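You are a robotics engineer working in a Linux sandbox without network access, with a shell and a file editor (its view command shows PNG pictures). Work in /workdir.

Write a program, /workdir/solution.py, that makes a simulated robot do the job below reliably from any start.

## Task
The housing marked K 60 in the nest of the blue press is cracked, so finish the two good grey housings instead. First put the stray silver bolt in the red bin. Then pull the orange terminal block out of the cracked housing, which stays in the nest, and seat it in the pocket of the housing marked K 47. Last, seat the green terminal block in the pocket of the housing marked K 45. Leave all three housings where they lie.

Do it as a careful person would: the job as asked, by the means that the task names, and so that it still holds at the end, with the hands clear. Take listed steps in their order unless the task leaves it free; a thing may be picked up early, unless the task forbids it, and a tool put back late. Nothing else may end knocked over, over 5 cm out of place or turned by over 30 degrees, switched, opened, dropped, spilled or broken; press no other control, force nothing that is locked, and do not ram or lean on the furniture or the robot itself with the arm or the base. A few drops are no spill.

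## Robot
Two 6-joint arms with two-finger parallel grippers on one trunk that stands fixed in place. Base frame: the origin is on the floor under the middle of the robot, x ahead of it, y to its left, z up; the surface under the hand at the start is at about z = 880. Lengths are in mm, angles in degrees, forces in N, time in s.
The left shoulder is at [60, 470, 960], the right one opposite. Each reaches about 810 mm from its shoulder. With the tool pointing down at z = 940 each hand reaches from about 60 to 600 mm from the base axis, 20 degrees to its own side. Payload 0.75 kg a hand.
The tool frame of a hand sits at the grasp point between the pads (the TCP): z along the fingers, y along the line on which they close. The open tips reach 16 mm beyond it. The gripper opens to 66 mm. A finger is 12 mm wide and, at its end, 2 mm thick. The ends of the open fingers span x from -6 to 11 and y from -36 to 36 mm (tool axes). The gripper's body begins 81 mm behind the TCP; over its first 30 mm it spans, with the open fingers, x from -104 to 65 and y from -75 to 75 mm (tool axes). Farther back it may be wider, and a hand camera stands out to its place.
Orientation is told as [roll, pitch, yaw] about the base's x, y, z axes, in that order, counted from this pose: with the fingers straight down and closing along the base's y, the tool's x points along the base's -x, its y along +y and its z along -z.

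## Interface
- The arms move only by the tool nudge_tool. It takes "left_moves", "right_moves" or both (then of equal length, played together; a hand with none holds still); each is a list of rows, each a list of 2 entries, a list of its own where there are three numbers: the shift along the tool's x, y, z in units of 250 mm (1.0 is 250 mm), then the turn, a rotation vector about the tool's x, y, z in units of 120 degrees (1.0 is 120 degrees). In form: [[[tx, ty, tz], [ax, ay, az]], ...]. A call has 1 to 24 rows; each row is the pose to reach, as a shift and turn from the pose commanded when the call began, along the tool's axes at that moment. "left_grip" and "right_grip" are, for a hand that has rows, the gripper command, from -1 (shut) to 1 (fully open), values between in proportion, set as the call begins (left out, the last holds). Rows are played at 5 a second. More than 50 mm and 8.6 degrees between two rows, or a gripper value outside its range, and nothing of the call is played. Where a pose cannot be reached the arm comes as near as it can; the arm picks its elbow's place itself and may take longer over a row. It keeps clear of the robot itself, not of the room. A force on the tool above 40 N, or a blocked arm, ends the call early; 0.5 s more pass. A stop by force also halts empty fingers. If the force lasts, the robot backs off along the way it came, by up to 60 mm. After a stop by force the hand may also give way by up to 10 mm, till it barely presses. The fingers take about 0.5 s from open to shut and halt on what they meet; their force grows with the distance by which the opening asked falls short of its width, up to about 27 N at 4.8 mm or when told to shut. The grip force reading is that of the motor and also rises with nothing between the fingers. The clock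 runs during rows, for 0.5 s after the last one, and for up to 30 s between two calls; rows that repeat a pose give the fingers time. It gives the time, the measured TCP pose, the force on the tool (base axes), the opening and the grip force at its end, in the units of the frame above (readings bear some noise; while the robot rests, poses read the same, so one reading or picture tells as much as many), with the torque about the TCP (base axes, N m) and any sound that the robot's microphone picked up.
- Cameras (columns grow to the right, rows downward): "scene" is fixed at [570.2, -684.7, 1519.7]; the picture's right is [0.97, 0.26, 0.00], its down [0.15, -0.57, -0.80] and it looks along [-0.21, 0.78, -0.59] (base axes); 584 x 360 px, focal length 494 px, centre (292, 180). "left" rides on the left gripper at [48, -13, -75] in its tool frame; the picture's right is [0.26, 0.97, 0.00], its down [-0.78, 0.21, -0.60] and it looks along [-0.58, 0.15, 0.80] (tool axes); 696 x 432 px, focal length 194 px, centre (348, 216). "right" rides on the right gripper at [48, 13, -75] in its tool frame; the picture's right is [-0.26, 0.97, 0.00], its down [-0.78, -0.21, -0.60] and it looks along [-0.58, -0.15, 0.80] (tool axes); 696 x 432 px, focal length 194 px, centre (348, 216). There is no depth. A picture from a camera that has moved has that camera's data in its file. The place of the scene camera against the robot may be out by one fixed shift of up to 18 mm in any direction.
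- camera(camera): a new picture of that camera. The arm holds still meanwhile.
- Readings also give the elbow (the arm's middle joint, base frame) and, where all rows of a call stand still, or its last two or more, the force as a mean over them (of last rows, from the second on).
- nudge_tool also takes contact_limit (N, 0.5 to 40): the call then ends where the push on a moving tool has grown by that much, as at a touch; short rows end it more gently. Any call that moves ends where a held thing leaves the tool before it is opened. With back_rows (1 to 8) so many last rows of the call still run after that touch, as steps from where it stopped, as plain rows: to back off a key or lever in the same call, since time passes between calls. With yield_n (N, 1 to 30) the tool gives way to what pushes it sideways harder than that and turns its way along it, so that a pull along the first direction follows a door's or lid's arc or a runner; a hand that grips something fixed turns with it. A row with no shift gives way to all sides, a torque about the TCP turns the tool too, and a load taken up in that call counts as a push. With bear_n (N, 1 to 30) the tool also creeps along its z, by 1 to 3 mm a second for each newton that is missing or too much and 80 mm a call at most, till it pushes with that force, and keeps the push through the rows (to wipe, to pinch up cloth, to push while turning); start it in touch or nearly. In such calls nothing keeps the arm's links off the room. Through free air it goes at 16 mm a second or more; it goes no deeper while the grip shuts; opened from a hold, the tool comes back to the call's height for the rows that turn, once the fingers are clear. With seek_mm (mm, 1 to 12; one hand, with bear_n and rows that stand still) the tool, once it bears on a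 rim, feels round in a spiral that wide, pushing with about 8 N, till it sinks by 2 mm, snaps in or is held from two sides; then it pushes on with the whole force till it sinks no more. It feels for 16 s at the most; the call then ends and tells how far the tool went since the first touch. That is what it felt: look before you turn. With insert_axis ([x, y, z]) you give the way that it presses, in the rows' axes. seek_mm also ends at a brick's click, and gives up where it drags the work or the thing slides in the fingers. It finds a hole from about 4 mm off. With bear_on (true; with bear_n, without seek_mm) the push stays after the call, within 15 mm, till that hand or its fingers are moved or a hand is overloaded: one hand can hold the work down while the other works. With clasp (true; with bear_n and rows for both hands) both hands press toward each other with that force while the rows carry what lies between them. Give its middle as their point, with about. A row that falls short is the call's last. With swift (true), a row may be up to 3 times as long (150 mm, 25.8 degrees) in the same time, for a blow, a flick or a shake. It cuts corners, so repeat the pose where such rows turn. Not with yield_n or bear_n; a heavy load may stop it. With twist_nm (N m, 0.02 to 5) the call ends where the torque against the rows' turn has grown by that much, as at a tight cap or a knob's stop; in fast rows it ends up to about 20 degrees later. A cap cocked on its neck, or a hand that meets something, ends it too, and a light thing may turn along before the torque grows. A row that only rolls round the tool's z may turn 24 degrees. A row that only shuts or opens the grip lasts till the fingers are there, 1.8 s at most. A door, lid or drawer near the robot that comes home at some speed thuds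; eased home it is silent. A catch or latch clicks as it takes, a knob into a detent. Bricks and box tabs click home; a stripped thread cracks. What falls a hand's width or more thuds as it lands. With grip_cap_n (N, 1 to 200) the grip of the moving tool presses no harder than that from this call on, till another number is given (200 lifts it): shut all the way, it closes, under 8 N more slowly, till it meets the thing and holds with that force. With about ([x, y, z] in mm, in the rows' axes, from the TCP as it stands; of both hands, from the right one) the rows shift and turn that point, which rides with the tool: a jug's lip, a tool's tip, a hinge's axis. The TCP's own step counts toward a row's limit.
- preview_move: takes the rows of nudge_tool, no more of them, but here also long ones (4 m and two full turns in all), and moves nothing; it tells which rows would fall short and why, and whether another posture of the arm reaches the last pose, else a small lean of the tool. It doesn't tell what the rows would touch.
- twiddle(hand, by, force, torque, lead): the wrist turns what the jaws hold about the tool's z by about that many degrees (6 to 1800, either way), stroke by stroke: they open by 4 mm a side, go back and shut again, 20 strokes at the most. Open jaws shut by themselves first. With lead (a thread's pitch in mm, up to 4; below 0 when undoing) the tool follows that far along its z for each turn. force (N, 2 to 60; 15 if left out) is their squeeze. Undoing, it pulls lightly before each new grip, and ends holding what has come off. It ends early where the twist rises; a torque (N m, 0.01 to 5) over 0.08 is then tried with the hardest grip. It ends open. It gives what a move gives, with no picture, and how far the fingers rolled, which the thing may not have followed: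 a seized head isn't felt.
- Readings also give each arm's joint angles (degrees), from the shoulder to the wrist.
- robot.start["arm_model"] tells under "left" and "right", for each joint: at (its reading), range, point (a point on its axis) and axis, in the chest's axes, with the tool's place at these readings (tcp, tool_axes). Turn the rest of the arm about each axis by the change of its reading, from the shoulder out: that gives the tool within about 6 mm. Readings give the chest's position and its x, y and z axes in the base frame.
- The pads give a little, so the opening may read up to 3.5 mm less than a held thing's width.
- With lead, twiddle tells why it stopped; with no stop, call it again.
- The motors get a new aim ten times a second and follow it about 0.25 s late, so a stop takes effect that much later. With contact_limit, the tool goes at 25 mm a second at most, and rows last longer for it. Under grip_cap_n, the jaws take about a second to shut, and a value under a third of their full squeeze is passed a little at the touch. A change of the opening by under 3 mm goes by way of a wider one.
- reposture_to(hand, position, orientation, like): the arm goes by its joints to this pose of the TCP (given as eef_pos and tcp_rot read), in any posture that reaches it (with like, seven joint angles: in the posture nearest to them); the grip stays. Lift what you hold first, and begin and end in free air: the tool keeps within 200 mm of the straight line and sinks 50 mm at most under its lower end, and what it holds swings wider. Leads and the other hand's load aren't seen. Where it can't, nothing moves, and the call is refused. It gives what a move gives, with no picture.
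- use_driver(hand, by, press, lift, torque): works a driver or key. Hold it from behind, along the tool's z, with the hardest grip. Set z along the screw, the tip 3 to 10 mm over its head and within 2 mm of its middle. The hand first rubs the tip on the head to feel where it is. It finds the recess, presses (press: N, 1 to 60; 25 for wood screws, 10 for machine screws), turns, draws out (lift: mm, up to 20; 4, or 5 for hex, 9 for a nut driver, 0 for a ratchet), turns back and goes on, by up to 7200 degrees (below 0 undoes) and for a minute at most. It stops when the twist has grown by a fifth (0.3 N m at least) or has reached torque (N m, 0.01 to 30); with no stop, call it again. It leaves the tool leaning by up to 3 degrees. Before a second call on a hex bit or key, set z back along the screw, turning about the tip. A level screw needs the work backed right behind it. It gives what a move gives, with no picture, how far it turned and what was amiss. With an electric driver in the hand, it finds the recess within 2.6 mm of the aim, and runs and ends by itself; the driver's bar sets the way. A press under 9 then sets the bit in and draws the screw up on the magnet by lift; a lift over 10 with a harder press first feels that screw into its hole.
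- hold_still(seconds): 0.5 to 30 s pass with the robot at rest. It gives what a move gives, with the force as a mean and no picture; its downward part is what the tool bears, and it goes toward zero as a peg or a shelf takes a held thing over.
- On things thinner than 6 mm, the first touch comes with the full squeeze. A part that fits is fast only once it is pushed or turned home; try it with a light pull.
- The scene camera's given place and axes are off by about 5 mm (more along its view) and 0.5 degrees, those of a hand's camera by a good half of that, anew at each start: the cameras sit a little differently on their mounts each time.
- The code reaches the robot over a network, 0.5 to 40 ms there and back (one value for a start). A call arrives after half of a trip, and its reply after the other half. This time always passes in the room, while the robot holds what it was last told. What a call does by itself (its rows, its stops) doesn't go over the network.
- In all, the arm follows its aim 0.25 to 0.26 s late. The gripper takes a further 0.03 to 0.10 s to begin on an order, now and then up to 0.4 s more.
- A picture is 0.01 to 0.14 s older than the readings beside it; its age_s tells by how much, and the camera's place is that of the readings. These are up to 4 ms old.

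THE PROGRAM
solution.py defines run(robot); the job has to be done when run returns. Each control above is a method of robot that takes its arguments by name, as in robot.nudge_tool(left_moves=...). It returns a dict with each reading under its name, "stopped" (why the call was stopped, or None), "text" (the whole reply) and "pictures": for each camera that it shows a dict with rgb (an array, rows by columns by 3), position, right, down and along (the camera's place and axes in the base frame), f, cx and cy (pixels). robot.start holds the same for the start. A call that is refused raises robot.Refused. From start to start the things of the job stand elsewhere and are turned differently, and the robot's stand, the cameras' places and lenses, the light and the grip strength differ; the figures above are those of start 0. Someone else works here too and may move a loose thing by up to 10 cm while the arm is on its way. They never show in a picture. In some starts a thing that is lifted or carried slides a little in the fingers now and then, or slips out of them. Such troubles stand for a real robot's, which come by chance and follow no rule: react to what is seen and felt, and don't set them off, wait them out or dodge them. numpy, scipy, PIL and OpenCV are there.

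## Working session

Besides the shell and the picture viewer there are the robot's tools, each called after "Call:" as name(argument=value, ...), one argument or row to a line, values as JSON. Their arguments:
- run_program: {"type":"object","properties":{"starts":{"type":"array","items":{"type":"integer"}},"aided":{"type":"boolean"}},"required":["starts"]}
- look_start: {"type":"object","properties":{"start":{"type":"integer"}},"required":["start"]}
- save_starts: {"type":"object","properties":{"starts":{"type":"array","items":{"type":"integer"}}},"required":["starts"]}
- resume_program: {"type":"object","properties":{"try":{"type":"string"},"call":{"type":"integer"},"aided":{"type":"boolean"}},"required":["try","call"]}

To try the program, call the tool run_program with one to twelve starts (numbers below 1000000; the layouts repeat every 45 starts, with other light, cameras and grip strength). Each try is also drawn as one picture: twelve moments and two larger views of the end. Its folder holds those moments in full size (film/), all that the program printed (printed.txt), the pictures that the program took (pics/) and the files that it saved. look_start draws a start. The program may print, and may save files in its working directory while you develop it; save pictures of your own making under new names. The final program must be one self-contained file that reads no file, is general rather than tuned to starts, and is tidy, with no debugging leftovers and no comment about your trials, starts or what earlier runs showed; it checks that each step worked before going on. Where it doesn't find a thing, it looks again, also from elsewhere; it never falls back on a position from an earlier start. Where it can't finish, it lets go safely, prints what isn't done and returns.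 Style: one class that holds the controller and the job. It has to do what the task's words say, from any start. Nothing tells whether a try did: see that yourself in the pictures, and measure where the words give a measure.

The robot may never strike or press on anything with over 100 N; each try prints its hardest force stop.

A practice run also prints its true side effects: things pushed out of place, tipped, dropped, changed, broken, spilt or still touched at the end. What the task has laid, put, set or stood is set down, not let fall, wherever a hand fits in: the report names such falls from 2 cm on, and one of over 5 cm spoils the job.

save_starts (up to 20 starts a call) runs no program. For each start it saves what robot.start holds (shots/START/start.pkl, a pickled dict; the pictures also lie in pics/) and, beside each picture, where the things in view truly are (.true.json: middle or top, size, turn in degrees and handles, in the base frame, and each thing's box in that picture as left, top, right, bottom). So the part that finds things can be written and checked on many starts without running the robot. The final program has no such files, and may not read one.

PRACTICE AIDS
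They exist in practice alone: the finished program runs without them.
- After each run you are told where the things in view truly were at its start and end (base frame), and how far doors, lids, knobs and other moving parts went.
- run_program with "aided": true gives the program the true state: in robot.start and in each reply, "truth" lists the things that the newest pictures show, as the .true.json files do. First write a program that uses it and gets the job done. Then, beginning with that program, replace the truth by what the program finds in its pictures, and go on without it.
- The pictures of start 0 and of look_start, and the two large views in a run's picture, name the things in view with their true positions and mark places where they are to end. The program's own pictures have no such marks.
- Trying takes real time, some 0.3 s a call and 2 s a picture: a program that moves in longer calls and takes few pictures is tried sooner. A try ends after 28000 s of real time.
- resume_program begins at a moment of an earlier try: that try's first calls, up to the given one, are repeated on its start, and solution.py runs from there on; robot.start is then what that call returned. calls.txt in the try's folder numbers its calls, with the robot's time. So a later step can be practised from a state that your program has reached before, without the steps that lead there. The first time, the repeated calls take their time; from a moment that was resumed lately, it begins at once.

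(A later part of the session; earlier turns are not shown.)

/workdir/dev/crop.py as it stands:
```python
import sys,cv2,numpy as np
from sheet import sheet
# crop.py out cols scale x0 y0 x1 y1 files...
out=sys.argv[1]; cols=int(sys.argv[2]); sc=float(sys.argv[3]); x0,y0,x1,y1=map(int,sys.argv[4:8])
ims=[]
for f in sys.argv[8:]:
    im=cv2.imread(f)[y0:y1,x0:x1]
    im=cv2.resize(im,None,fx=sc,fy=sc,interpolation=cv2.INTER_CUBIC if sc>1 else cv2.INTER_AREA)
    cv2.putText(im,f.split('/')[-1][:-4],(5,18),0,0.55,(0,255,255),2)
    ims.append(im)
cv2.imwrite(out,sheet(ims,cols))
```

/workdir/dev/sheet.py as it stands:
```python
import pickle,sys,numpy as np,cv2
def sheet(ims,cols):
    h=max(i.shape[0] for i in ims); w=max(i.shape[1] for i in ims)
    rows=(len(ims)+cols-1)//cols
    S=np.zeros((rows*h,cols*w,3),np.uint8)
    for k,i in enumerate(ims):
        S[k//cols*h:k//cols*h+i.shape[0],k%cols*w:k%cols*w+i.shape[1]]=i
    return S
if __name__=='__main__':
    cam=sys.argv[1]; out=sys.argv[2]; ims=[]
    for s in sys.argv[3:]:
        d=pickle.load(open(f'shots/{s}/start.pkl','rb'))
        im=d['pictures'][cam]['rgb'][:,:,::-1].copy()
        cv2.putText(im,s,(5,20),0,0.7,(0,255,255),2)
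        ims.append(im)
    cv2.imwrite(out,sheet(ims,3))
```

View /workdir/view/a.png

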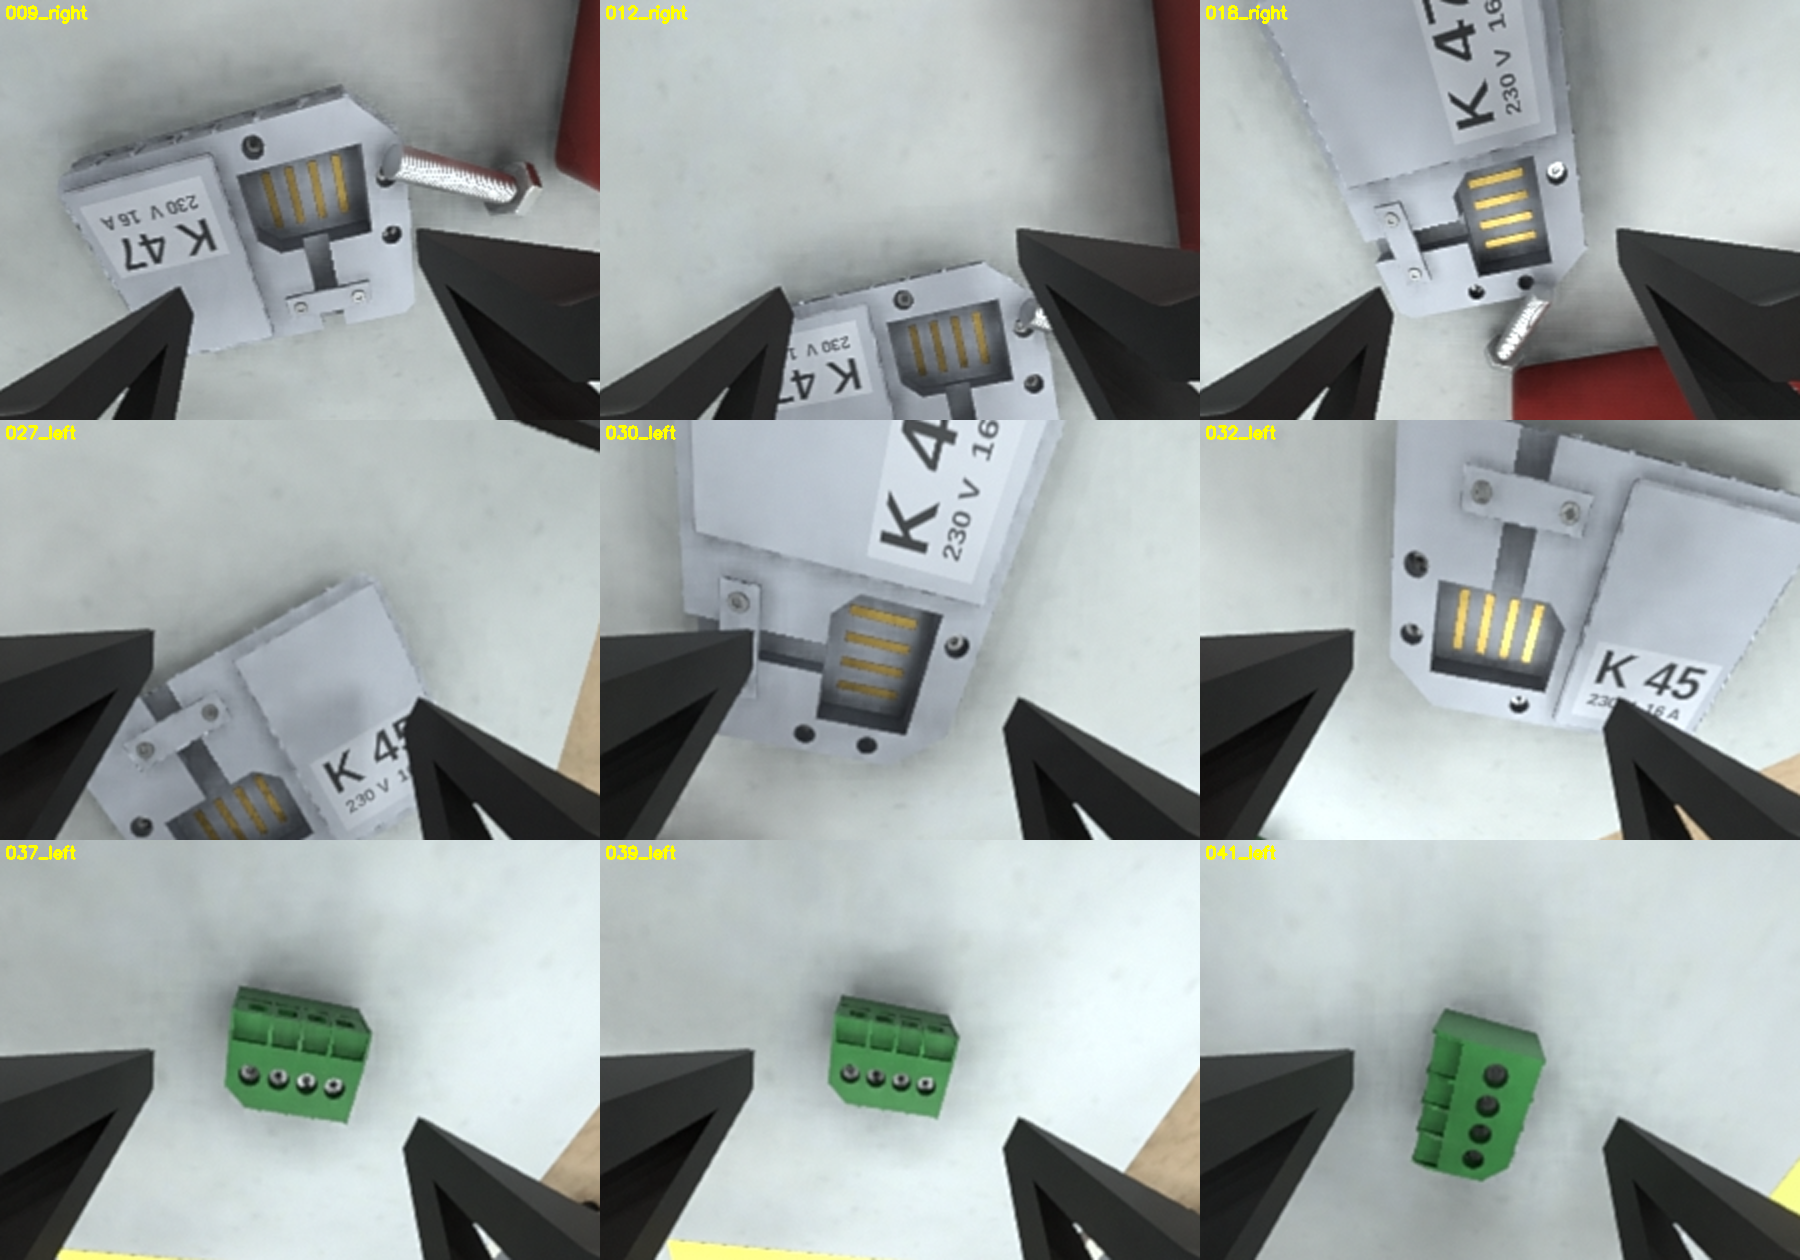

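```bash
cd /workdir
cat > dev/base.py <<'E'
import numpy as np, pickle
from scipy.spatial.transform import Rotation as Rot
R0=np.diag([-1.,1,-1])
def rpy(r): return Rot.from_euler('xyz',r,degrees=True).as_matrix()@R0
def to_rpy(R): return Rot.from_matrix(R@R0.T).as_euler('xyz',degrees=True)
def rv(w): return Rot.from_rotvec(w,degrees=True).as_matrix()
def lg(R): return Rot.from_matrix(R).as_rotvec(degrees=True)
L1,L2,L3,OFF=305.85,300.,199.7,11.23
def Rz(a): return rv([0,0,a])
def Ry(a): return rv([0,a,0])
def fk(h,q):
    # q: azimuth, shoulder, elbow, roll, pitch, roll (own convention)
    S=np.array([60,470. if h=='left' else -470,960])
    A=Rz(q[0]); E=S+A@Ry(q[1]+OFF)@[0,0,L1]; F=A@Ry(q[1]+q[2]); W=E+F@[0,0,L2]
    R=F@Rz(q[3])@Ry(q[4])@Rz(q[5])
    return W+R[:,2]*L3,R
def ik(h,p,R):
    S=np.array([60,470. if h=='left' else -470,960])
    d=np.array(p)-R[:,2]*L3-S; r=np.linalg.norm(d)
    az=np.degrees(np.arctan2(d[1],d[0])); pol=np.degrees(np.arccos(d[2]/r))
    a=np.degrees(np.arccos(np.clip((L1**2+r*r-L2**2)/(2*L1*r),-1,1))); b=np.degrees(np.arccos(np.clip((r*r-L1**2-L2**2)/(2*L1*L2),-1,1)))
    q1=pol-a-OFF; q2=b+OFF
    M=(Rz(az)@Ry(q1+q2)).T@R
    return np.array([az,q1,q2,np.degrees(np.arctan2(M[1,2],M[0,2])),np.degrees(np.arccos(M[2,2])),np.degrees(np.arctan2(M[2,1],-M[2,0]))])
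class C:
    def __init__(s,robot):
        s.r=robot; s.last=robot.start; s.log=[]; s.moves=[]
        s.cmd={h:s.pose(h) for h in ('left','right')}
    def pose(s,h): return np.array(s.last[h+'_eef_pos']), rpy(s.last[h+'_tcp_rot'])
    def rows(s,h,p,R,step=40,hold=0):
        p0,Rc=s.cmd[h]
        d=Rc.T@(np.array(p)-p0); w=lg(Rc.T@R)
        n=int(max(1,np.ceil(np.linalg.norm(d)/step),np.ceil(np.linalg.norm(w)/8)))
        return [[list(d*min(k,n)/n/250),list(w*min(k,n)/n/120)] for k in range(1,n+1+hold)]
    def note(s,h,tag=''):
        L=s.last
        e=ik(h,*s.cmd[h])-ik(h,*s.pose(h))
        s.moves.append(dict(h=h,cmd=s.cmd[h],r={k:v for k,v in L.items() if k not in('pictures','text')}))
        print(tag,h[0],np.round(s.cmd[h][0],1),'->',L[h+'_eef_pos'],L[h+'_tcp_rot'],'F',L[h+'_contact_force'],'e',np.round(e,2),L[h+'_opening'],L['stopped'] or '',L['time_s'])
    def go(s,h,p,R,step=40,hold=0,grip=None,**kw):
        if grip is not None: kw[h+'_grip']=grip
        s.last=s.r.nudge_tool(**{h+'_moves':s.rows(h,p,R,step,hold)},**kw)
        s.cmd[h]=(np.array(p,float),R); s.note(h,'go')
    def repo(s,h,p,R):
        s.last=s.r.reposture_to(hand=h,position=[float(v) for v in p],orientation=[float(v) for v in to_rpy(R)])
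        s.cmd[h]=(np.array(p,float),R); s.note(h,'repo')
    def pic(s,h):
        o=s.r.camera(camera=h); s.log.append(dict(cam=h,pic=o['pictures'][h],truth=o.get('truth'),r={k:v for k,v in s.last.items() if k not in('pictures','text')})); return o
    def save(s): pickle.dump(dict(pics=s.log,moves=s.moves),open('log.pkl','wb'))
np.set_printoptions(suppress=True,linewidth=200,precision=2)
E
cd dev; python3 -c "
from base import *
print(ik('left',[273.0, 99.3, 1146.1],rpy([0.6, 0.2, -0.1])), ik('right',[263.2, -122.5, 1147.2],rpy([-0.5, 0.3, 0.0])), ik('right',[416.5, -207.8, 1029.8],rpy([0.3, -0.3, -0.2])))"; cd ..
cat > solution.py <<'E'
import sys; sys.path.insert(0,'/workdir/dev')
from base import *
def run(robot):
    c=C(robot); h='right'; V=rpy([0,0,0])
    p=np.array([418,-209,1000.])
    c.repo(h,p+[0,0,60],V)
    c.go(h,p,V)
    for k in range(2): c.go(h,p,V,hold=4)
    for ax,st,n in [(2,2,8),(2,-2,8),(0,1,6),(0,-1,6),(1,1,5),(1,-1,5)]:
        print('axis',ax,st)
        for k in range(n):
            p[ax]+=st; c.go(h,p,V)
    c.go(h,[330,-120,1100],V)
    # look at the right hand with the left camera
    c.repo('left',[300,130,1150],rpy([0,-60,-90]))
    c.go('left',[330,40,1150],rpy([0,-60,-90]))
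    for y in (0,90,-90):
        c.go(h,[330,-120,1100],rpy([0,0,y])); c.pic('left')
    c.go(h,[330,-120,1100],rpy([0,0,-90]),grip=-1,hold=4); c.pic('left'); c.pic('right')
    c.go(h,[330,-120,1100],rpy([0,0,-90]),grip=0,hold=4); c.pic('left'); c.pic('right')
    c.save()
E
```

```text
[-60.18  19.42  46.44   0.14 114.75 -60.02] [ 59.68  12.79  56.2    0.01 111.59  59.68] [36.31 16.24 74.12  0.06 89.22 36.5 ]
```

Call:
run_program(
  starts=[3],
  aided=true,
)

```text
start 3: the program ran to its end; ended at 50 s after 57 calls; force stops 0; side effects: none; picture: runs/004_start3/film.png
truly, at the start (base frame, mm): bolt middle [424.0, -160.0, 899.0], turned -118.0 degrees; red reject bin middle [341.0, -28.0, 920.0], turned 90.0 degrees; terminal block middle [658.0, -28.0, 931.0], turned -90.0 degrees; K 47 pocket top [418.0, -209.0, 888.0], turned -90.0 degrees; terminal block middle [566.0, 210.0, 893.0], turned -87.0 degrees; K 45 pocket top [378.0, 200.0, 888.0], turned 131.0 degrees; switch housing middle [354.0, 209.0, 892.0], turned 131.0 degrees; switch housing middle [430.0, -231.0, 892.0], turned -90.0 degrees; press ram middle [684.0, -77.0, 1074.0], slid to -0.0 (shut -1.0, open 52.0); press lever middle [679.0, -32.0, 1196.0], turned to -0.0 degrees (shut 0.0, open 70.0); marking die middle [684.0, -77.0, 987.0], slid to -0.0 (shut 0.0, open 11.0); cracked housing middle [670.0, -50.0, 922.0], turned -90.0 degrees
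truly, at the end (base frame, mm): bolt middle [424.0, -160.0, 899.0], turned -118.0 degrees; red reject bin middle [341.0, -28.0, 920.0], turned 90.0 degrees; terminal block middle [658.0, -28.0, 931.0], turned -90.0 degrees; K 47 pocket top [418.0, -209.0, 888.0], turned -90.0 degrees; terminal block middle [566.0, 210.0, 893.0], turned -87.0 degrees; K 45 pocket top [378.0, 200.0, 888.0], turned 131.0 degrees; switch housing middle [430.0, -231.0, 892.0], turned -90.0 degrees; switch housing middle [354.0, 209.0, 892.0], turned 131.0 degrees; press ram middle [684.0, -77.0, 1074.0], slid to -0.0 (shut -1.0, open 52.0); press lever middle [679.0, -32.0, 1196.0], turned to -0.0 degrees (shut 0.0, open 70.0); marking die middle [684.0, -77.0, 987.0], slid to -0.0 (shut 0.0, open 11.0); cracked housing middle [670.0, -50.0, 922.0], turned -90.0 degrees
truly, parts that move: press ram slides from -1 (shut) to 52 (open) mm: -0 at the start, -0 to -0 on the way, -0 at the end; press lever turns from 0 (shut) to 70 (open) degrees: -0 at the start, -0 to -0 on the way, -0 at the end; marking die slides from 0 (shut) to 11 (open) mm: -0 at the start, -0 to -0 on the way, -0 at the end; test fixture clamp turns from 90 (shut) to 0 (open) degrees: 0 at the start, 0 to 0 on the way, 0 at the end; test fixture tilting table turns from 0 (shut) to 65 (open) degrees: 0 at the start, 0 to 0 on the way, 0 at the end
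1, -209.0, 990.4] [-0.7, 1.1, 0.1] F [1.6, 1.6, 0.7] e [ 0.15 -1.03 -0.32 -0.08  0.05  0.26] 66.1  26.2
go r [ 418. -207. 1000.] -> [418.1, -208.9, 990.4] [-0.7, 1.1, 0.1] F [2.3, 0.2, 1.4] e [ 0.24 -0.92 -0.48 -0.08  0.1   0.36] 66.1  26.9
go r [ 418. -206. 1000.] -> [417.7, -208.1, 990.8] [-0.7, 1.1, 0.1] F [-4.2, -3.8, -2.1] e [ 0.23 -0.82 -0.55 -0.08  0.07  0.35] 66.1  27.6
go r [ 418. -205. 1000.] -> [417.5, -207.2, 991.4] [-0.7, 1.0, 0.1] F [-9.9, -9.3, -5.6] e [ 0.2  -0.7  -0.61 -0.03  0.09  0.31] 66.1  28.4
go r [ 418. -204. 1000.] -> [417.1, -206.3, 991.8] [-0.6, 1.0, 0.0] F [-5.3, -5.8, -4.2] e [ 0.22 -0.57 -0.72 -0.11  0.14  0.24] 66.1  29.1
axis 1 -1
go r [ 418. -205. 1000.] -> [417.1, -206.1, 991.8] [-0.6, 1.0, 0.0] F [-6.3, -5.0, -2.5] e [ 0.09 -0.72 -0.51 -0.11  0.06  0.11] 66.1  29.8
go r [ 418. -206. 1000.] -> [417.1, -206.1, 991.8] [-0.6, 1.0, 0.0] F [0.6, 0.3, 0.6] e [-0.01 -0.84 -0.33 -0.11  0.01  0.01] 66.1  30.5
go r [ 418. -207. 1000.] -> [417.3, -206.3, 991.8] [-0.6, 1.0, 0.0] F [0.7, 0.2, 0.7] e [-0.08 -0.97 -0.14 -0.11 -0.06 -0.06] 66.1  31.3
go r [ 418. -208. 1000.] -> [417.3, -206.6, 991.6] [-0.6, 1.0, 0.0] F [7.9, 6.4, 4.5] e [-0.15 -1.06 -0.04 -0.11 -0.06 -0.13] 66.1  32.0
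go r [ 418. -209. 1000.] -> [417.8, -208.2, 991.0] [-0.7, 1.1, 0.0] F [6.6, 6.0, 4.9] e [-0.06 -1.18  0.02 -0.08 -0.14 -0.05] 66.1  32.7
go r [ 330. -120. 1100.] -> [330.6, -121.6, 1093.9] [-0.5, 0.5, 0.1] F [-11.2, -14.4, -9.3] e [ 0.23 -0.02 -1.18 -0.09  0.49  0.31] 66.1  34.2
repo l [ 300.  130. 1150.] -> [303.3, 126.8, 1136.5] [-2.8, -58.6, -87.9] F [12.8, -8.2, 6.2] e [ 0.14 -1.78 -0.04 -0.34 -0.21  0.06] 66.0  36.7
go l [ 330.   40. 1150.] -> [328.0, 41.7, 1141.5] [-1.4, -59.3, -88.8] F [-9.7, 11.6, -6.9] e [ 0.02  0.12 -1.38  0.14  0.17 -0.25] 66.0  37.8
go r [ 330. -120. 1100.] -> [330.4, -120.2, 1095.0] [-0.5, 0.5, 0.1] F [-8.6, -11.0, -8.4] e [ 0.1  -0.33 -0.49 -0.09  0.12  0.18] 66.1  38.5
go r [ 330. -120. 1100.] -> [330.8, -119.7, 1093.9] [0.4, 0.6, 89.6] F [5.1, 6.4, 6.6] e [ 0.04 -0.44 -0.54  0.05  0.25 -0.35] 66.1  41.5
go r [ 330. -120. 1100.] -> [330.7, -119.3, 1093.0] [-0.5, -0.7, -89.6] F [5.5, 6.6, 8.3] e [-0.   -0.57 -0.51  0.04  0.22  0.41] 66.1  46.7
go r [ 330. -120. 1100.] -> [330.1, -119.9, 1092.9] [-0.7, -0.9, -89.9] F [-10.6, -12.2, -9.8] e [ 0.   -0.6  -0.49 -0.   -0.05  0.1 ] 0.1  48.6
go r [ 330. -120. 1100.] -> [330.2, -119.8, 1092.9] [-0.7, -0.8, -89.9] F [-4.2, -5.8, -2.3] e [ 0.03 -0.56 -0.54 -0.07  0.05  0.11] 33.0  50.4
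```

```bash
cd /workdir; head -38 runs/004_start3/printed.txt | cut -c5-150; P=runs/004_start3/pics; ls $P | grep png; python3 dev/crop.py view/a.png 2 2 150 0 550 260 $(ls $P/*left.png | tail -5) $(ls $P/*right.png | tail -1)
```

```text
 r [ 418. -209. 1060.] -> [416.6, -208.6, 1059.5] [-0.2, 0.3, 0.0] F [1.2, 1.0, 5.5] e [-0.14 -0.07  0.01 -0.02 -0.3  -0.14] 66.1  1.0
 [ 418. -209. 1000.] -> [417.8, -208.4, 1000.0] [-0.2, 0.4, 0.0] F [0.5, 2.5, 4.4] e [-0.04 -0.35  0.52 -0.07 -0.61 -0.04] 66.1  2.0
 [ 418. -209. 1000.] -> [417.9, -208.4, 998.6] [-0.3, 0.4, 0.0] F [1.6, 0.9, 5.3] e [-0.07 -0.44  0.38  0.01 -0.44 -0.07] 66.1  3.5
 [ 418. -209. 1000.] -> [417.8, -208.5, 998.1] [-0.3, 0.4, 0.0] F [0.1, 1.5, 4.7] e [-0.07 -0.42  0.26  0.01 -0.34 -0.07] 66.1  5.0
 2 2
 [ 418. -209. 1002.] -> [418.1, -208.6, 998.2] [-0.3, 0.5, 0.0] F [-5.3, -4.3, 0.2] e [-0.01 -0.55  0.09 -0.05 -0.12 -0.  ] 66.1  5.8
 [ 418. -209. 1004.] -> [417.3, -209.3, 997.9] [-0.4, 0.6, 0.0] F [-10.9, -7.8, -3.7] e [-0.01 -0.48 -0.47 -0.03  0.22 -0.  ] 66.1  6.5
 [ 418. -209. 1006.] -> [416.8, -209.9, 997.9] [-0.6, 0.9, 0.0] F [-11.4, -8.8, -5.1] e [ 0.02 -0.61 -0.65 -0.05  0.18  0.03] 66.1  7.2
 [ 418. -209. 1008.] -> [416.5, -209.8, 999.7] [-0.7, 1.0, 0.0] F [-12.4, -8.0, -6.7] e [-0.02 -0.67 -0.61 -0.02  0.05 -0.01] 66.1  7.9
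 [ 418. -209. 1010.] -> [416.7, -209.5, 1001.6] [-0.6, 0.9, 0.0] F [-11.5, -7.9, -6.2] e [-0.03 -0.63 -0.68 -0.05  0.23 -0.02] 66.1  8.7
 [ 418. -209. 1012.] -> [416.4, -209.9, 1002.8] [-0.7, 1.1, 0.0] F [-8.8, -7.1, -6.0] e [ 0.01 -0.69 -0.74 -0.08  0.13  0.02] 66.1  9.4
 [ 418. -209. 1014.] -> [416.4, -209.8, 1004.0] [-0.7, 1.1, 0.0] F [-10.3, -6.8, -6.9] e [-0.   -0.71 -0.87 -0.08  0.28  0.01] 66.1  10.1
 [ 418. -209. 1016.] -> [416.8, -209.6, 1006.2] [-0.7, 1.1, 0.0] F [-11.5, -7.1, -6.2] e [ 0.01 -0.79 -0.72 -0.08  0.2   0.02] 66.1  10.8
 2 -2
 [ 418. -209. 1014.] -> [416.8, -209.6, 1006.4] [-0.7, 1.1, 0.0] F [-7.4, -5.2, -4.7] e [ 0.01 -0.76 -0.33 -0.08 -0.21  0.02] 66.1  11.6
 [ 418. -209. 1012.] -> [417.7, -209.2, 1006.5] [-0.6, 0.9, 0.0] F [1.4, 0.8, 3.7] e [ 0.02 -0.78  0.09 -0.05 -0.4   0.03] 66.1  12.3
 [ 418. -209. 1010.] -> [417.4, -209.1, 1003.8] [-0.6, 0.8, 0.0] F [6.6, 4.0, 4.7] e [-0.04 -0.7  -0.16  0.01 -0.15 -0.04] 66.1  13.0
 [ 418. -209. 1008.] -> [417.8, -208.8, 1003.5] [-0.5, 0.7, 0.0] F [4.4, 4.2, 5.4] e [-0.03 -0.68  0.14 -0.01 -0.32 -0.03] 66.1  13.8
 [ 418. -209. 1006.] -> [418.0, -208.9, 1002.7] [-0.4, 0.6, 0.0] F [3.6, 2.7, 5.7] e [ 0.   -0.58  0.23 -0.03 -0.37  0.01] 66.1  14.5
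 [ 418. -209. 1004.] -> [417.4, -209.1, 999.7] [-0.4, 0.7, 0.0] F [4.0, 4.1, 4.4] e [ 0.   -0.54 -0.03 -0.09 -0.23  0.02] 66.1  15.2
 [ 418. -209. 1002.] -> [418.1, -208.8, 998.9] [-0.4, 0.6, 0.0] F [2.9, 1.1, 4.5] e [ 0.   -0.61  0.31 -0.03 -0.42  0.01] 66.1  16.0
 [ 418. -209. 1000.] -> [417.5, -208.9, 996.8] [-0.4, 0.6, 0.0] F [2.7, 2.0, 6.3] e [-0.03 -0.5   0.13 -0.03 -0.35 -0.03] 66.1  16.7
 0 1
 [ 419. -209. 1000.] -> [417.9, -208.8, 996.6] [-0.3, 0.5, 0.0] F [0.5, 1.9, 4.8] e [-0.08 -0.32 -0.17 -0.05 -0.08 -0.07] 66.1  17.4
 [ 420. -209. 1000.] -> [417.9, -208.9, 996.4] [-0.3, 0.5, 0.0] F [0.4, 2.3, 5.5] e [-0.15 -0.15 -0.47 -0.05  0.04 -0.14] 66.1  18.1
 [ 421. -209. 1000.] -> [419.0, -210.0, 995.9] [-0.4, 0.6, 0.0] F [-8.2, -5.6, -0.8] e [-0.03 -0.15 -0.57 -0.03 -0.   -0.03] 66.1  18.9
 [ 422. -209. 1000.] -> [419.4, -210.0, 994.6] [-0.5, 0.7, 0.0] F [-12.8, -8.6, -4.1] e [-0.09 -0.17 -0.78 -0.01  0.09 -0.09] 66.1  19.6
 [ 423. -209. 1000.] -> [420.5, -209.1, 995.0] [-0.4, 0.6, 0.0] F [-13.4, -9.2, -5.2] e [-0.17 -0.19 -0.68 -0.03  0.15 -0.16] 66.1  20.4
 [ 424. -209. 1000.] -> [421.6, -209.6, 994.6] [-0.4, 0.6, 0.0] F [-14.3, -10.0, -5.1] e [-0.11 -0.15 -0.81 -0.03  0.24 -0.1 ] 66.1  21.1
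 0 -1
 [ 423. -209. 1000.] -> [421.6, -209.7, 994.6] [-0.4, 0.7, 0.0] F [-12.9, -9.4, -4.4] e [ 0.01 -0.36 -0.49 -0.08  0.06  0.02] 66.1  21.8
 [ 422. -209. 1000.] -> [421.6, -209.7, 994.6] [-0.4, 0.7, 0.0] F [4.3, 3.3, 5.4] e [ 0.08 -0.53 -0.25 -0.08 -0.03  0.09] 66.1  22.5
 [ 421. -209. 1000.] -> [421.5, -209.7, 994.4] [-0.4, 0.7, 0.0] F [5.7, 2.3, 4.7] e [ 0.15 -0.68 -0.06 -0.08 -0.06  0.16] 66.1  23.3
 [ 420. -209. 1000.] -> [420.5, -209.5, 993.1] [-0.6, 0.9, 0.1] F [7.3, 3.9, 5.1] e [ 0.11 -0.93  0.06 -0.04 -0.21  0.22] 66.1  24.0
 [ 419. -209. 1000.] -> [420.4, -209.5, 993.0] [-0.6, 0.9, 0.1] F [6.1, 3.9, 4.0] e [ 0.18 -1.08  0.27 -0.04 -0.27  0.28] 66.1  24.7
 [ 418. -209. 1000.] -> [418.8, -209.8, 991.7] [-0.7, 1.1, 0.1] F [8.5, 6.1, 4.4] e [ 0.18 -1.13  0.09 -0.08 -0.26  0.29] 66.1  25.4
 1 1
 [ 418. -208. 1000.] -> [418.1, -209.0, 990.4] [-0.7, 1.1, 0.1] F [1.6, 1.6, 0.7] e [ 0.15 -1.03 -0.32 -0.08  0.05  0.26] 66.1  26.2
000_left.png
000_right.png
000_scene.png
054_left.png
056_left.png
059_left.png
061_left.png
062_right.png
064_left.png
065_right.png
```

View /workdir/view/a.png

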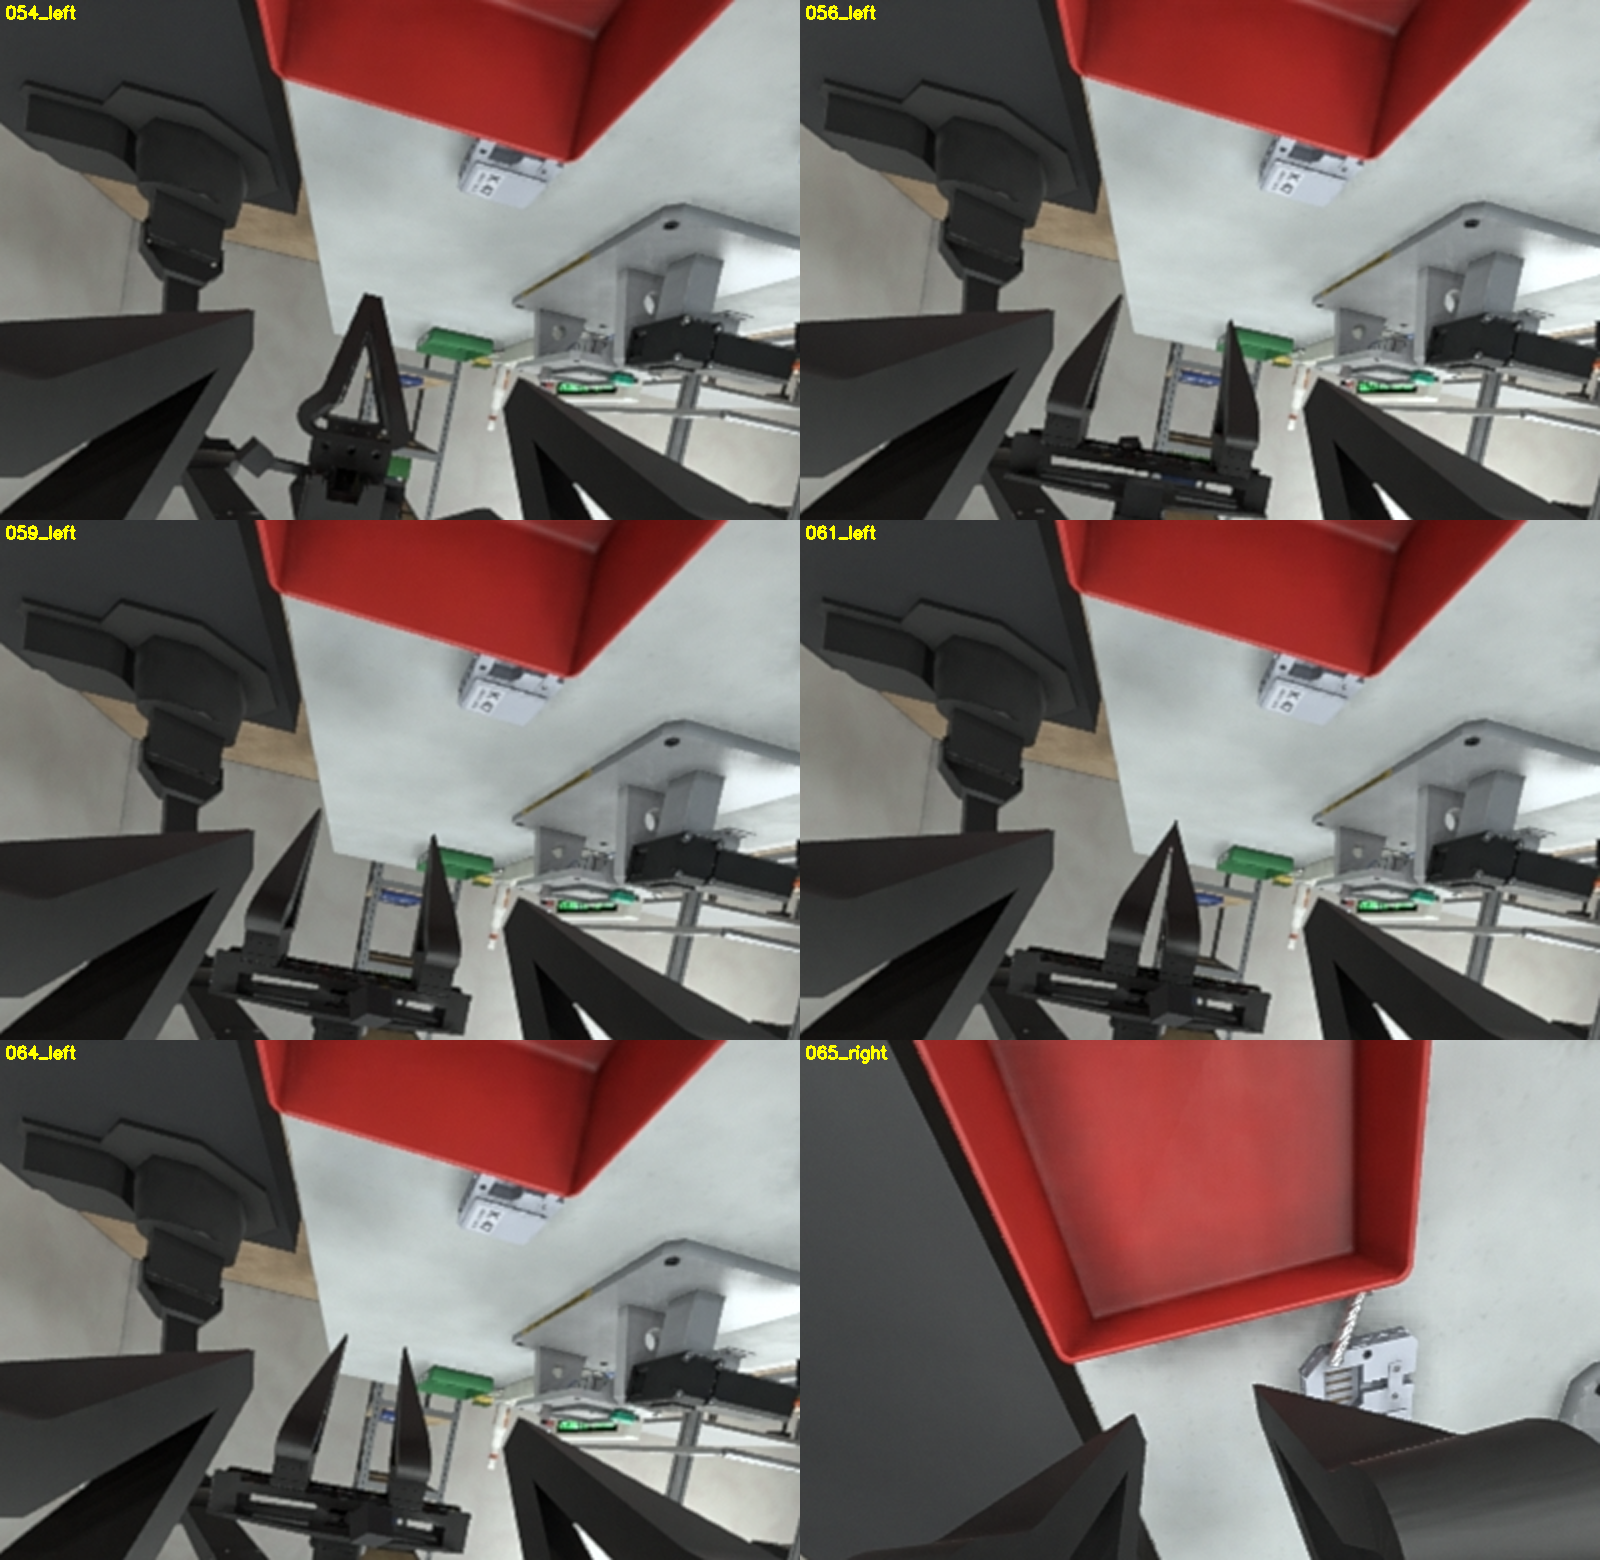

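```bash
cd /workdir; cat >> dev/base.py <<'E'
def reach(c,h,p,R,n=2,**kw):
    p=np.array(p,float)
    c.go(h,p+[0,0,12],R,**kw)
    for k in range(n):
        e=p-c.pose(h)[0]
        if np.linalg.norm(e)<2: break
        c.go(h,c.cmd[h][0]+e,R)
    c.go(h,*c.cmd[h])
def tilt(yaw,pitch): return Rz(yaw)@rpy([0,pitch,0])
E
cat > solution.py <<'E'
import sys; sys.path.insert(0,'/workdir/dev')
from base import *
def run(robot):
    c=C(robot); h='left'; V=rpy([0,0,0])
    T=robot.start['truth']
    H=[t for t in T if t['name']=='switch housing']; H.sort(key=lambda t:t['centre'][1])
    G=[t for t in T if t['name']=='terminal block' and t['centre'][2]<900][0]
    O=np.array([t for t in T if t['name']=='terminal block' and t['centre'][2]>900][0]['centre'])
    p=np.array(H[-1]['centre']); 
    c.repo(h,[p[0],p[1],1060],V); c.pic(h)
    for yaw in (0,45,90,20,-45,-90,-135,-180,-220):
        R=tilt(yaw,0); q=p-R[:,0]*22; q[2]=932
        reach(c,h,q,R); c.pic(h)
        if yaw in (0,-90,-45):
            R=tilt(yaw,-25); q=p-tilt(yaw,0)[:,0]*0; q[2]=932
            reach(c,h,q,R); c.pic(h)
    c.go(h,[p[0],p[1],1000],tilt(-130,0))
    p=np.array(G['centre']); c.go(h,[p[0],p[1],1000],tilt(-215,0))
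    for yaw in (-215,-180,-135,-90,-45,0,45,90):
        R=tilt(yaw,0); q=p-R[:,0]*0; q[2]=910
        reach(c,h,q+[0,0,25],R); reach(c,h,q,R); c.pic(h)
        if yaw%90==0:
            reach(c,h,q-R[:,0]*35,R); c.pic(h)
        if yaw in (-135,-90,-45,0,45):
            R=tilt(yaw,-35); q=p+tilt(yaw,0)[:,0]*0; q[2]=905
            reach(c,h,q,R); c.pic(h)
        c.go(h,q+[0,0,40],R)
    c.go(h,[p[0],p[1],1100],V)
    for q,yaw,pit in [((520,O[1]+200,1000),-45,-40),((560,O[1]+220,1100),-60,-50),((660,O[1]+200,1000),-80,-40),((500,O[1]+100,1100),-20,-50)]:
        reach(c,h,q,tilt(yaw,pit),n=0); c.pic(h)
    c.go(h,[350,250,1100],V)
    h='right'
    c.repo(h,[400,-300,1100],V)
    for q,yaw,pit in [((520,O[1]-50,1100),0,-50),((560,O[1],1020),0,-40),((560,O[1]-150,1000),40,-40),((560,O[1]-150,1100),40,-50)]:
        reach(c,h,q,tilt(yaw,pit),n=0); c.pic(h)
    c.pic('scene')
    c.save()
    print('\n'*3000)
E
sed -i "s/print('\\\\n'\*3000)/print(' '*3000)/" solution.py; tail -2 solution.py
```

```text
    c.save()
    print(' '*3000)
```

Call:
run_program(
  starts=[26],
  aided=true,
)

```text
start 26: the program ran to its end; ended at 159 s after 203 calls; force stops 0; side effects: none; picture: runs/005_start26/film.png
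truly, at the start (base frame, mm): bolt middle [425.0, -264.0, 901.0], turned -105.0 degrees; red reject bin middle [408.0, -141.0, 920.0], turned -82.0 degrees; terminal block middle [658.0, -128.0, 931.0], turned -90.0 degrees; K 47 pocket top [418.0, -309.0, 888.0], turned -90.0 degrees; terminal block middle [463.0, 164.0, 893.0], turned -179.0 degrees; K 45 pocket top [302.0, 110.0, 888.0], turned -45.0 degrees; switch housing middle [326.0, 103.0, 892.0], turned -45.0 degrees; switch housing middle [430.0, -331.0, 892.0], turned -90.0 degrees; press lever middle [679.0, -132.0, 1196.0], turned to -0.0 degrees (shut 0.0, open 70.0); press ram middle [684.0, -177.0, 1074.0], slid to -0.0 (shut -1.0, open 52.0); cracked housing middle [670.0, -150.0, 922.0], turned -90.0 degrees
truly, at the end (base frame, mm): bolt middle [425.0, -264.0, 901.0], turned -105.0 degrees; red reject bin middle [408.0, -141.0, 920.0], turned -82.0 degrees; terminal block middle [658.0, -128.0, 931.0], turned -90.0 degrees; K 47 pocket top [418.0, -309.0, 888.0], turned -90.0 degrees; terminal block middle [461.0, 99.0, 893.0], turned -178.0 degrees; K 45 pocket top [292.0, 110.0, 888.0], turned -42.0 degrees; press ram middle [684.0, -177.0, 1074.0], slid to -0.0 (shut -1.0, open 52.0); marking die middle [684.0, -177.0, 987.0], slid to -0.0 (shut 0.0, open 11.0); switch housing middle [317.0, 105.0, 892.0], turned -42.0 degrees; press lever middle [679.0, -132.0, 1196.0], turned to -0.0 degrees (shut 0.0, open 70.0); cracked housing middle [670.0, -150.0, 922.0], turned -90.0 degrees; switch housing middle [430.0, -331.0, 892.0], turned -90.0 degrees; batch card middle [720.0, 90.0, 880.0], turned -86.0 degrees; cap screw middle [901.0, -144.0, 889.0], turned -90.0 degrees; cap screw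 middle [921.0, -150.0, 889.0], turned -91.0 degrees; yellow screw tray middle [930.0, -140.0, 890.0], turned -90.0 degrees
truly, parts that move: press lever turns from 0 (shut) to 70 (open) degrees: -0 at the start, -0 to -0 on the way, -0 at the end; press ram slides from -1 (shut) to 52 (open) mm: -0 at the start, -0 to -0 on the way, -0 at the end; marking die slides from 0 (shut) to 11 (open) mm: -0 at the start, -0 to -0 on the way, -0 at the end; test fixture tilting table turns from 0 (shut) to 65 (open) degrees: 0 at the start, 0 to 0 on the way, 0 at the end; test fixture clamp spindle slides from 0 (shut) to 8 (open) mm: 0 at the start, 0 to 0 on the way, 0 at the end; test fixture clamp turns from 90 (shut) to 0 (open) degrees: 0 at the start, 0 to 0 on the way, 0 at the end
```

```bash
cd /workdir; python3 - <<'E'
import pickle
L=pickle.load(open('runs/005_start26/log.pkl','rb'))
prev=None
for i,m in enumerate(L['moves']):
    T=m['r']['truth']
    s=[(t['name'][:6],t['centre'],t['yaw']) for t in T if t['name'] in('terminal block','switch housing') and t['centre'][1]>0]
    if s!=prev and len(s)==2: print(i,m['r']['time_s'],m['r']['left_eef_pos'],m['r']['left_tcp_rot'],s); prev=s
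E
P=runs/005_start26/pics; python3 dev/crop.py view/a.png 6 0.8 160 0 540 280 $(ls $P/*left.png | head -32|tail -30)
```

```text
0 1.6 [327.1, 99.8, 1040.6] [2.3, 1.6, 0.2] [('termin', [463.0, 164.0, 893.0], -179.0), ('switch', [326.0, 103.0, 892.0], -45.0)]
4 5.5 [325.3, 104.4, 925.8] [2.2, -23.5, -0.7] [('termin', [463.0, 164.0, 893.0], -179.0), ('switch', [318.0, 103.0, 892.0], -42.0)]
21 24.1 [325.8, 104.6, 927.6] [0.3, -22.3, -44.9] [('termin', [463.0, 164.0, 893.0], -179.0), ('switch', [317.0, 105.0, 892.0], -42.0)]
45 51.3 [458.3, 162.0, 945.6] [-0.1, -0.4, 147.1] [('termin', [463.0, 156.0, 893.0], -180.0), ('switch', [317.0, 105.0, 892.0], -42.0)]
46 52.0 [461.4, 162.3, 934.8] [-0.1, -0.3, 147.1] [('termin', [462.0, 102.0, 893.0], 179.0), ('switch', [317.0, 105.0, 892.0], -42.0)]
62 64.8 [424.2, 163.6, 900.6] [-1.9, -1.9, -177.9] [('termin', [461.0, 99.0, 893.0], -178.0), ('switch', [317.0, 105.0, 892.0], -42.0)]
```

View /workdir/view/a.png

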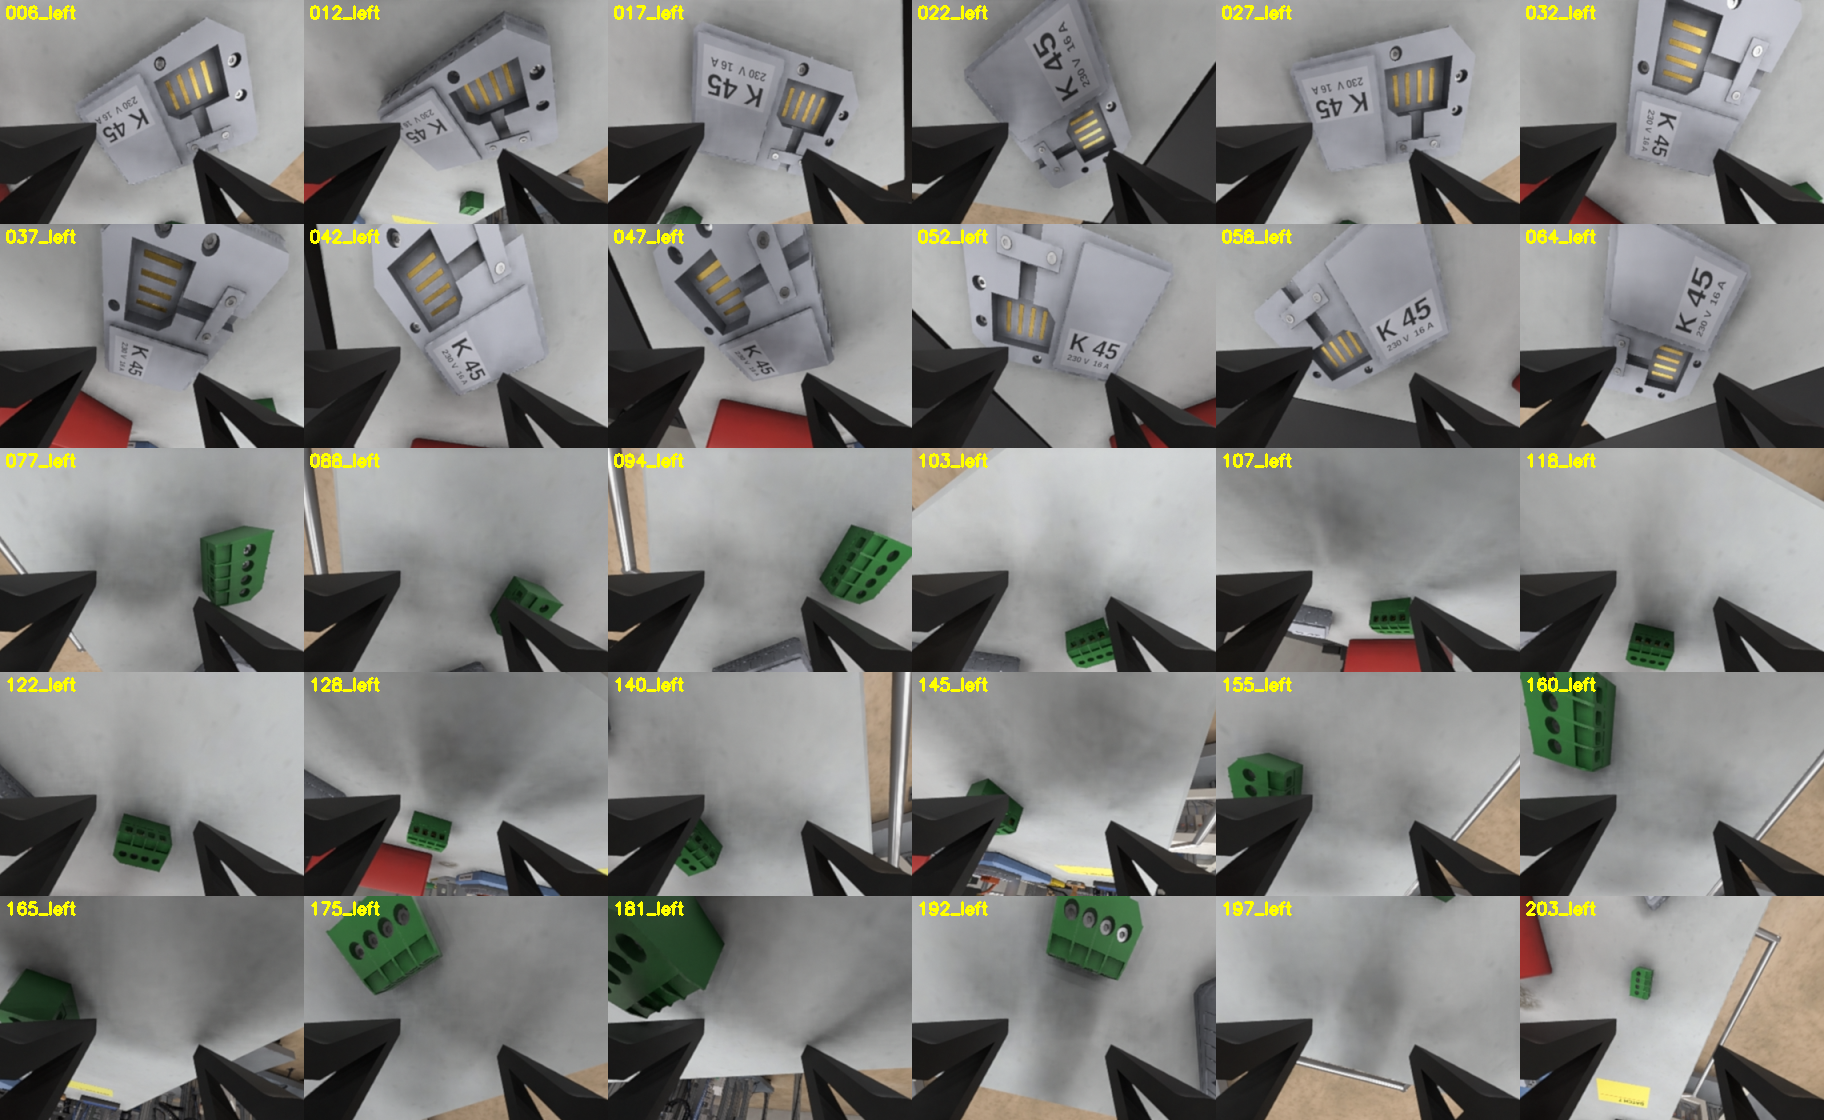

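```bash
cd /workdir; cat > dev/vis.py <<'E'
import json,cv2,numpy as np,glob
from base import *
from sheet import sheet
def load(f):
    j=json.load(open(f[:-4]+'.json')); j={k:np.array(v) if isinstance(v,list) else v for k,v in j.items()}
    j['rgb']=cv2.imread(f)[:,:,::-1].copy(); return j
def camR(p):
    u,s,vt=np.linalg.svd(np.stack([p['right'],p['down'],p['along']],1)); return u@vt
def objcam(p,pos,yaw):
    Rc=camR(p); return Rc.T@Rz(yaw), Rc.T@(np.array(pos)-p['position'])
def proj(p,R,t,X):
    c=np.asarray(X)@R.T+t; return np.stack([p['f']*c[...,0]/c[...,2]+p['cx']-.5,p['f']*c[...,1]/c[...,2]+p['cy']-.5],-1)
def rect(p,R,t,z,xr,yr,s,grid=10):
    xs=np.arange(xr[0],xr[1],1/s); ys=np.arange(yr[1],yr[0],-1/s)
    X,Y=np.meshgrid(xs,ys); uv=proj(p,R,t,np.stack([X,Y,X*0+z],-1)).astype(np.float32)
    im=cv2.remap(p['rgb'][:,:,::-1],uv[...,0],uv[...,1],cv2.INTER_CUBIC)
    return gridon(im,xr,yr,s,grid) if grid else im
def gridon(im,xr,yr,s,grid=10):
    im=np.ascontiguousarray(im)
    for x in range(int(np.ceil(xr[0]/grid))*grid,int(xr[1]),grid):
        cv2.putText(im,str(x),(int((x-xr[0])*s)-8,12),0,0.4,(0,0,255),1)
        for y in range(int(np.ceil(yr[0]/grid))*grid,int(yr[1]),grid):
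            cv2.drawMarker(im,(int((x-xr[0])*s),int((yr[1]-y)*s)),(0,0,255),0,5)
            cv2.putText(im,str(y),(0,int((yr[1]-y)*s)+4),0,0.4,(0,0,255),1)
    return im
E
cd dev; python3 - <<'E'
from vis import *
ims=[]
for f,pos,yaw in [('003_start3/pics/032_left',(354,209),131),('003_start3/pics/009_right',(430,-231),-90),('005_start26/pics/027_left',(318,103),-42),('005_start26/pics/052_left',(317,105),-42)]:
    p=load('../runs/'+f+'.png'); R,t=objcam(p,[*pos,904],yaw)
    ims.append(rect(p,R,t,0,(-70,70),(-55,55),6))
cv2.imwrite('../view/a.png',sheet(ims,2))
E
```

```text
(no output)
```

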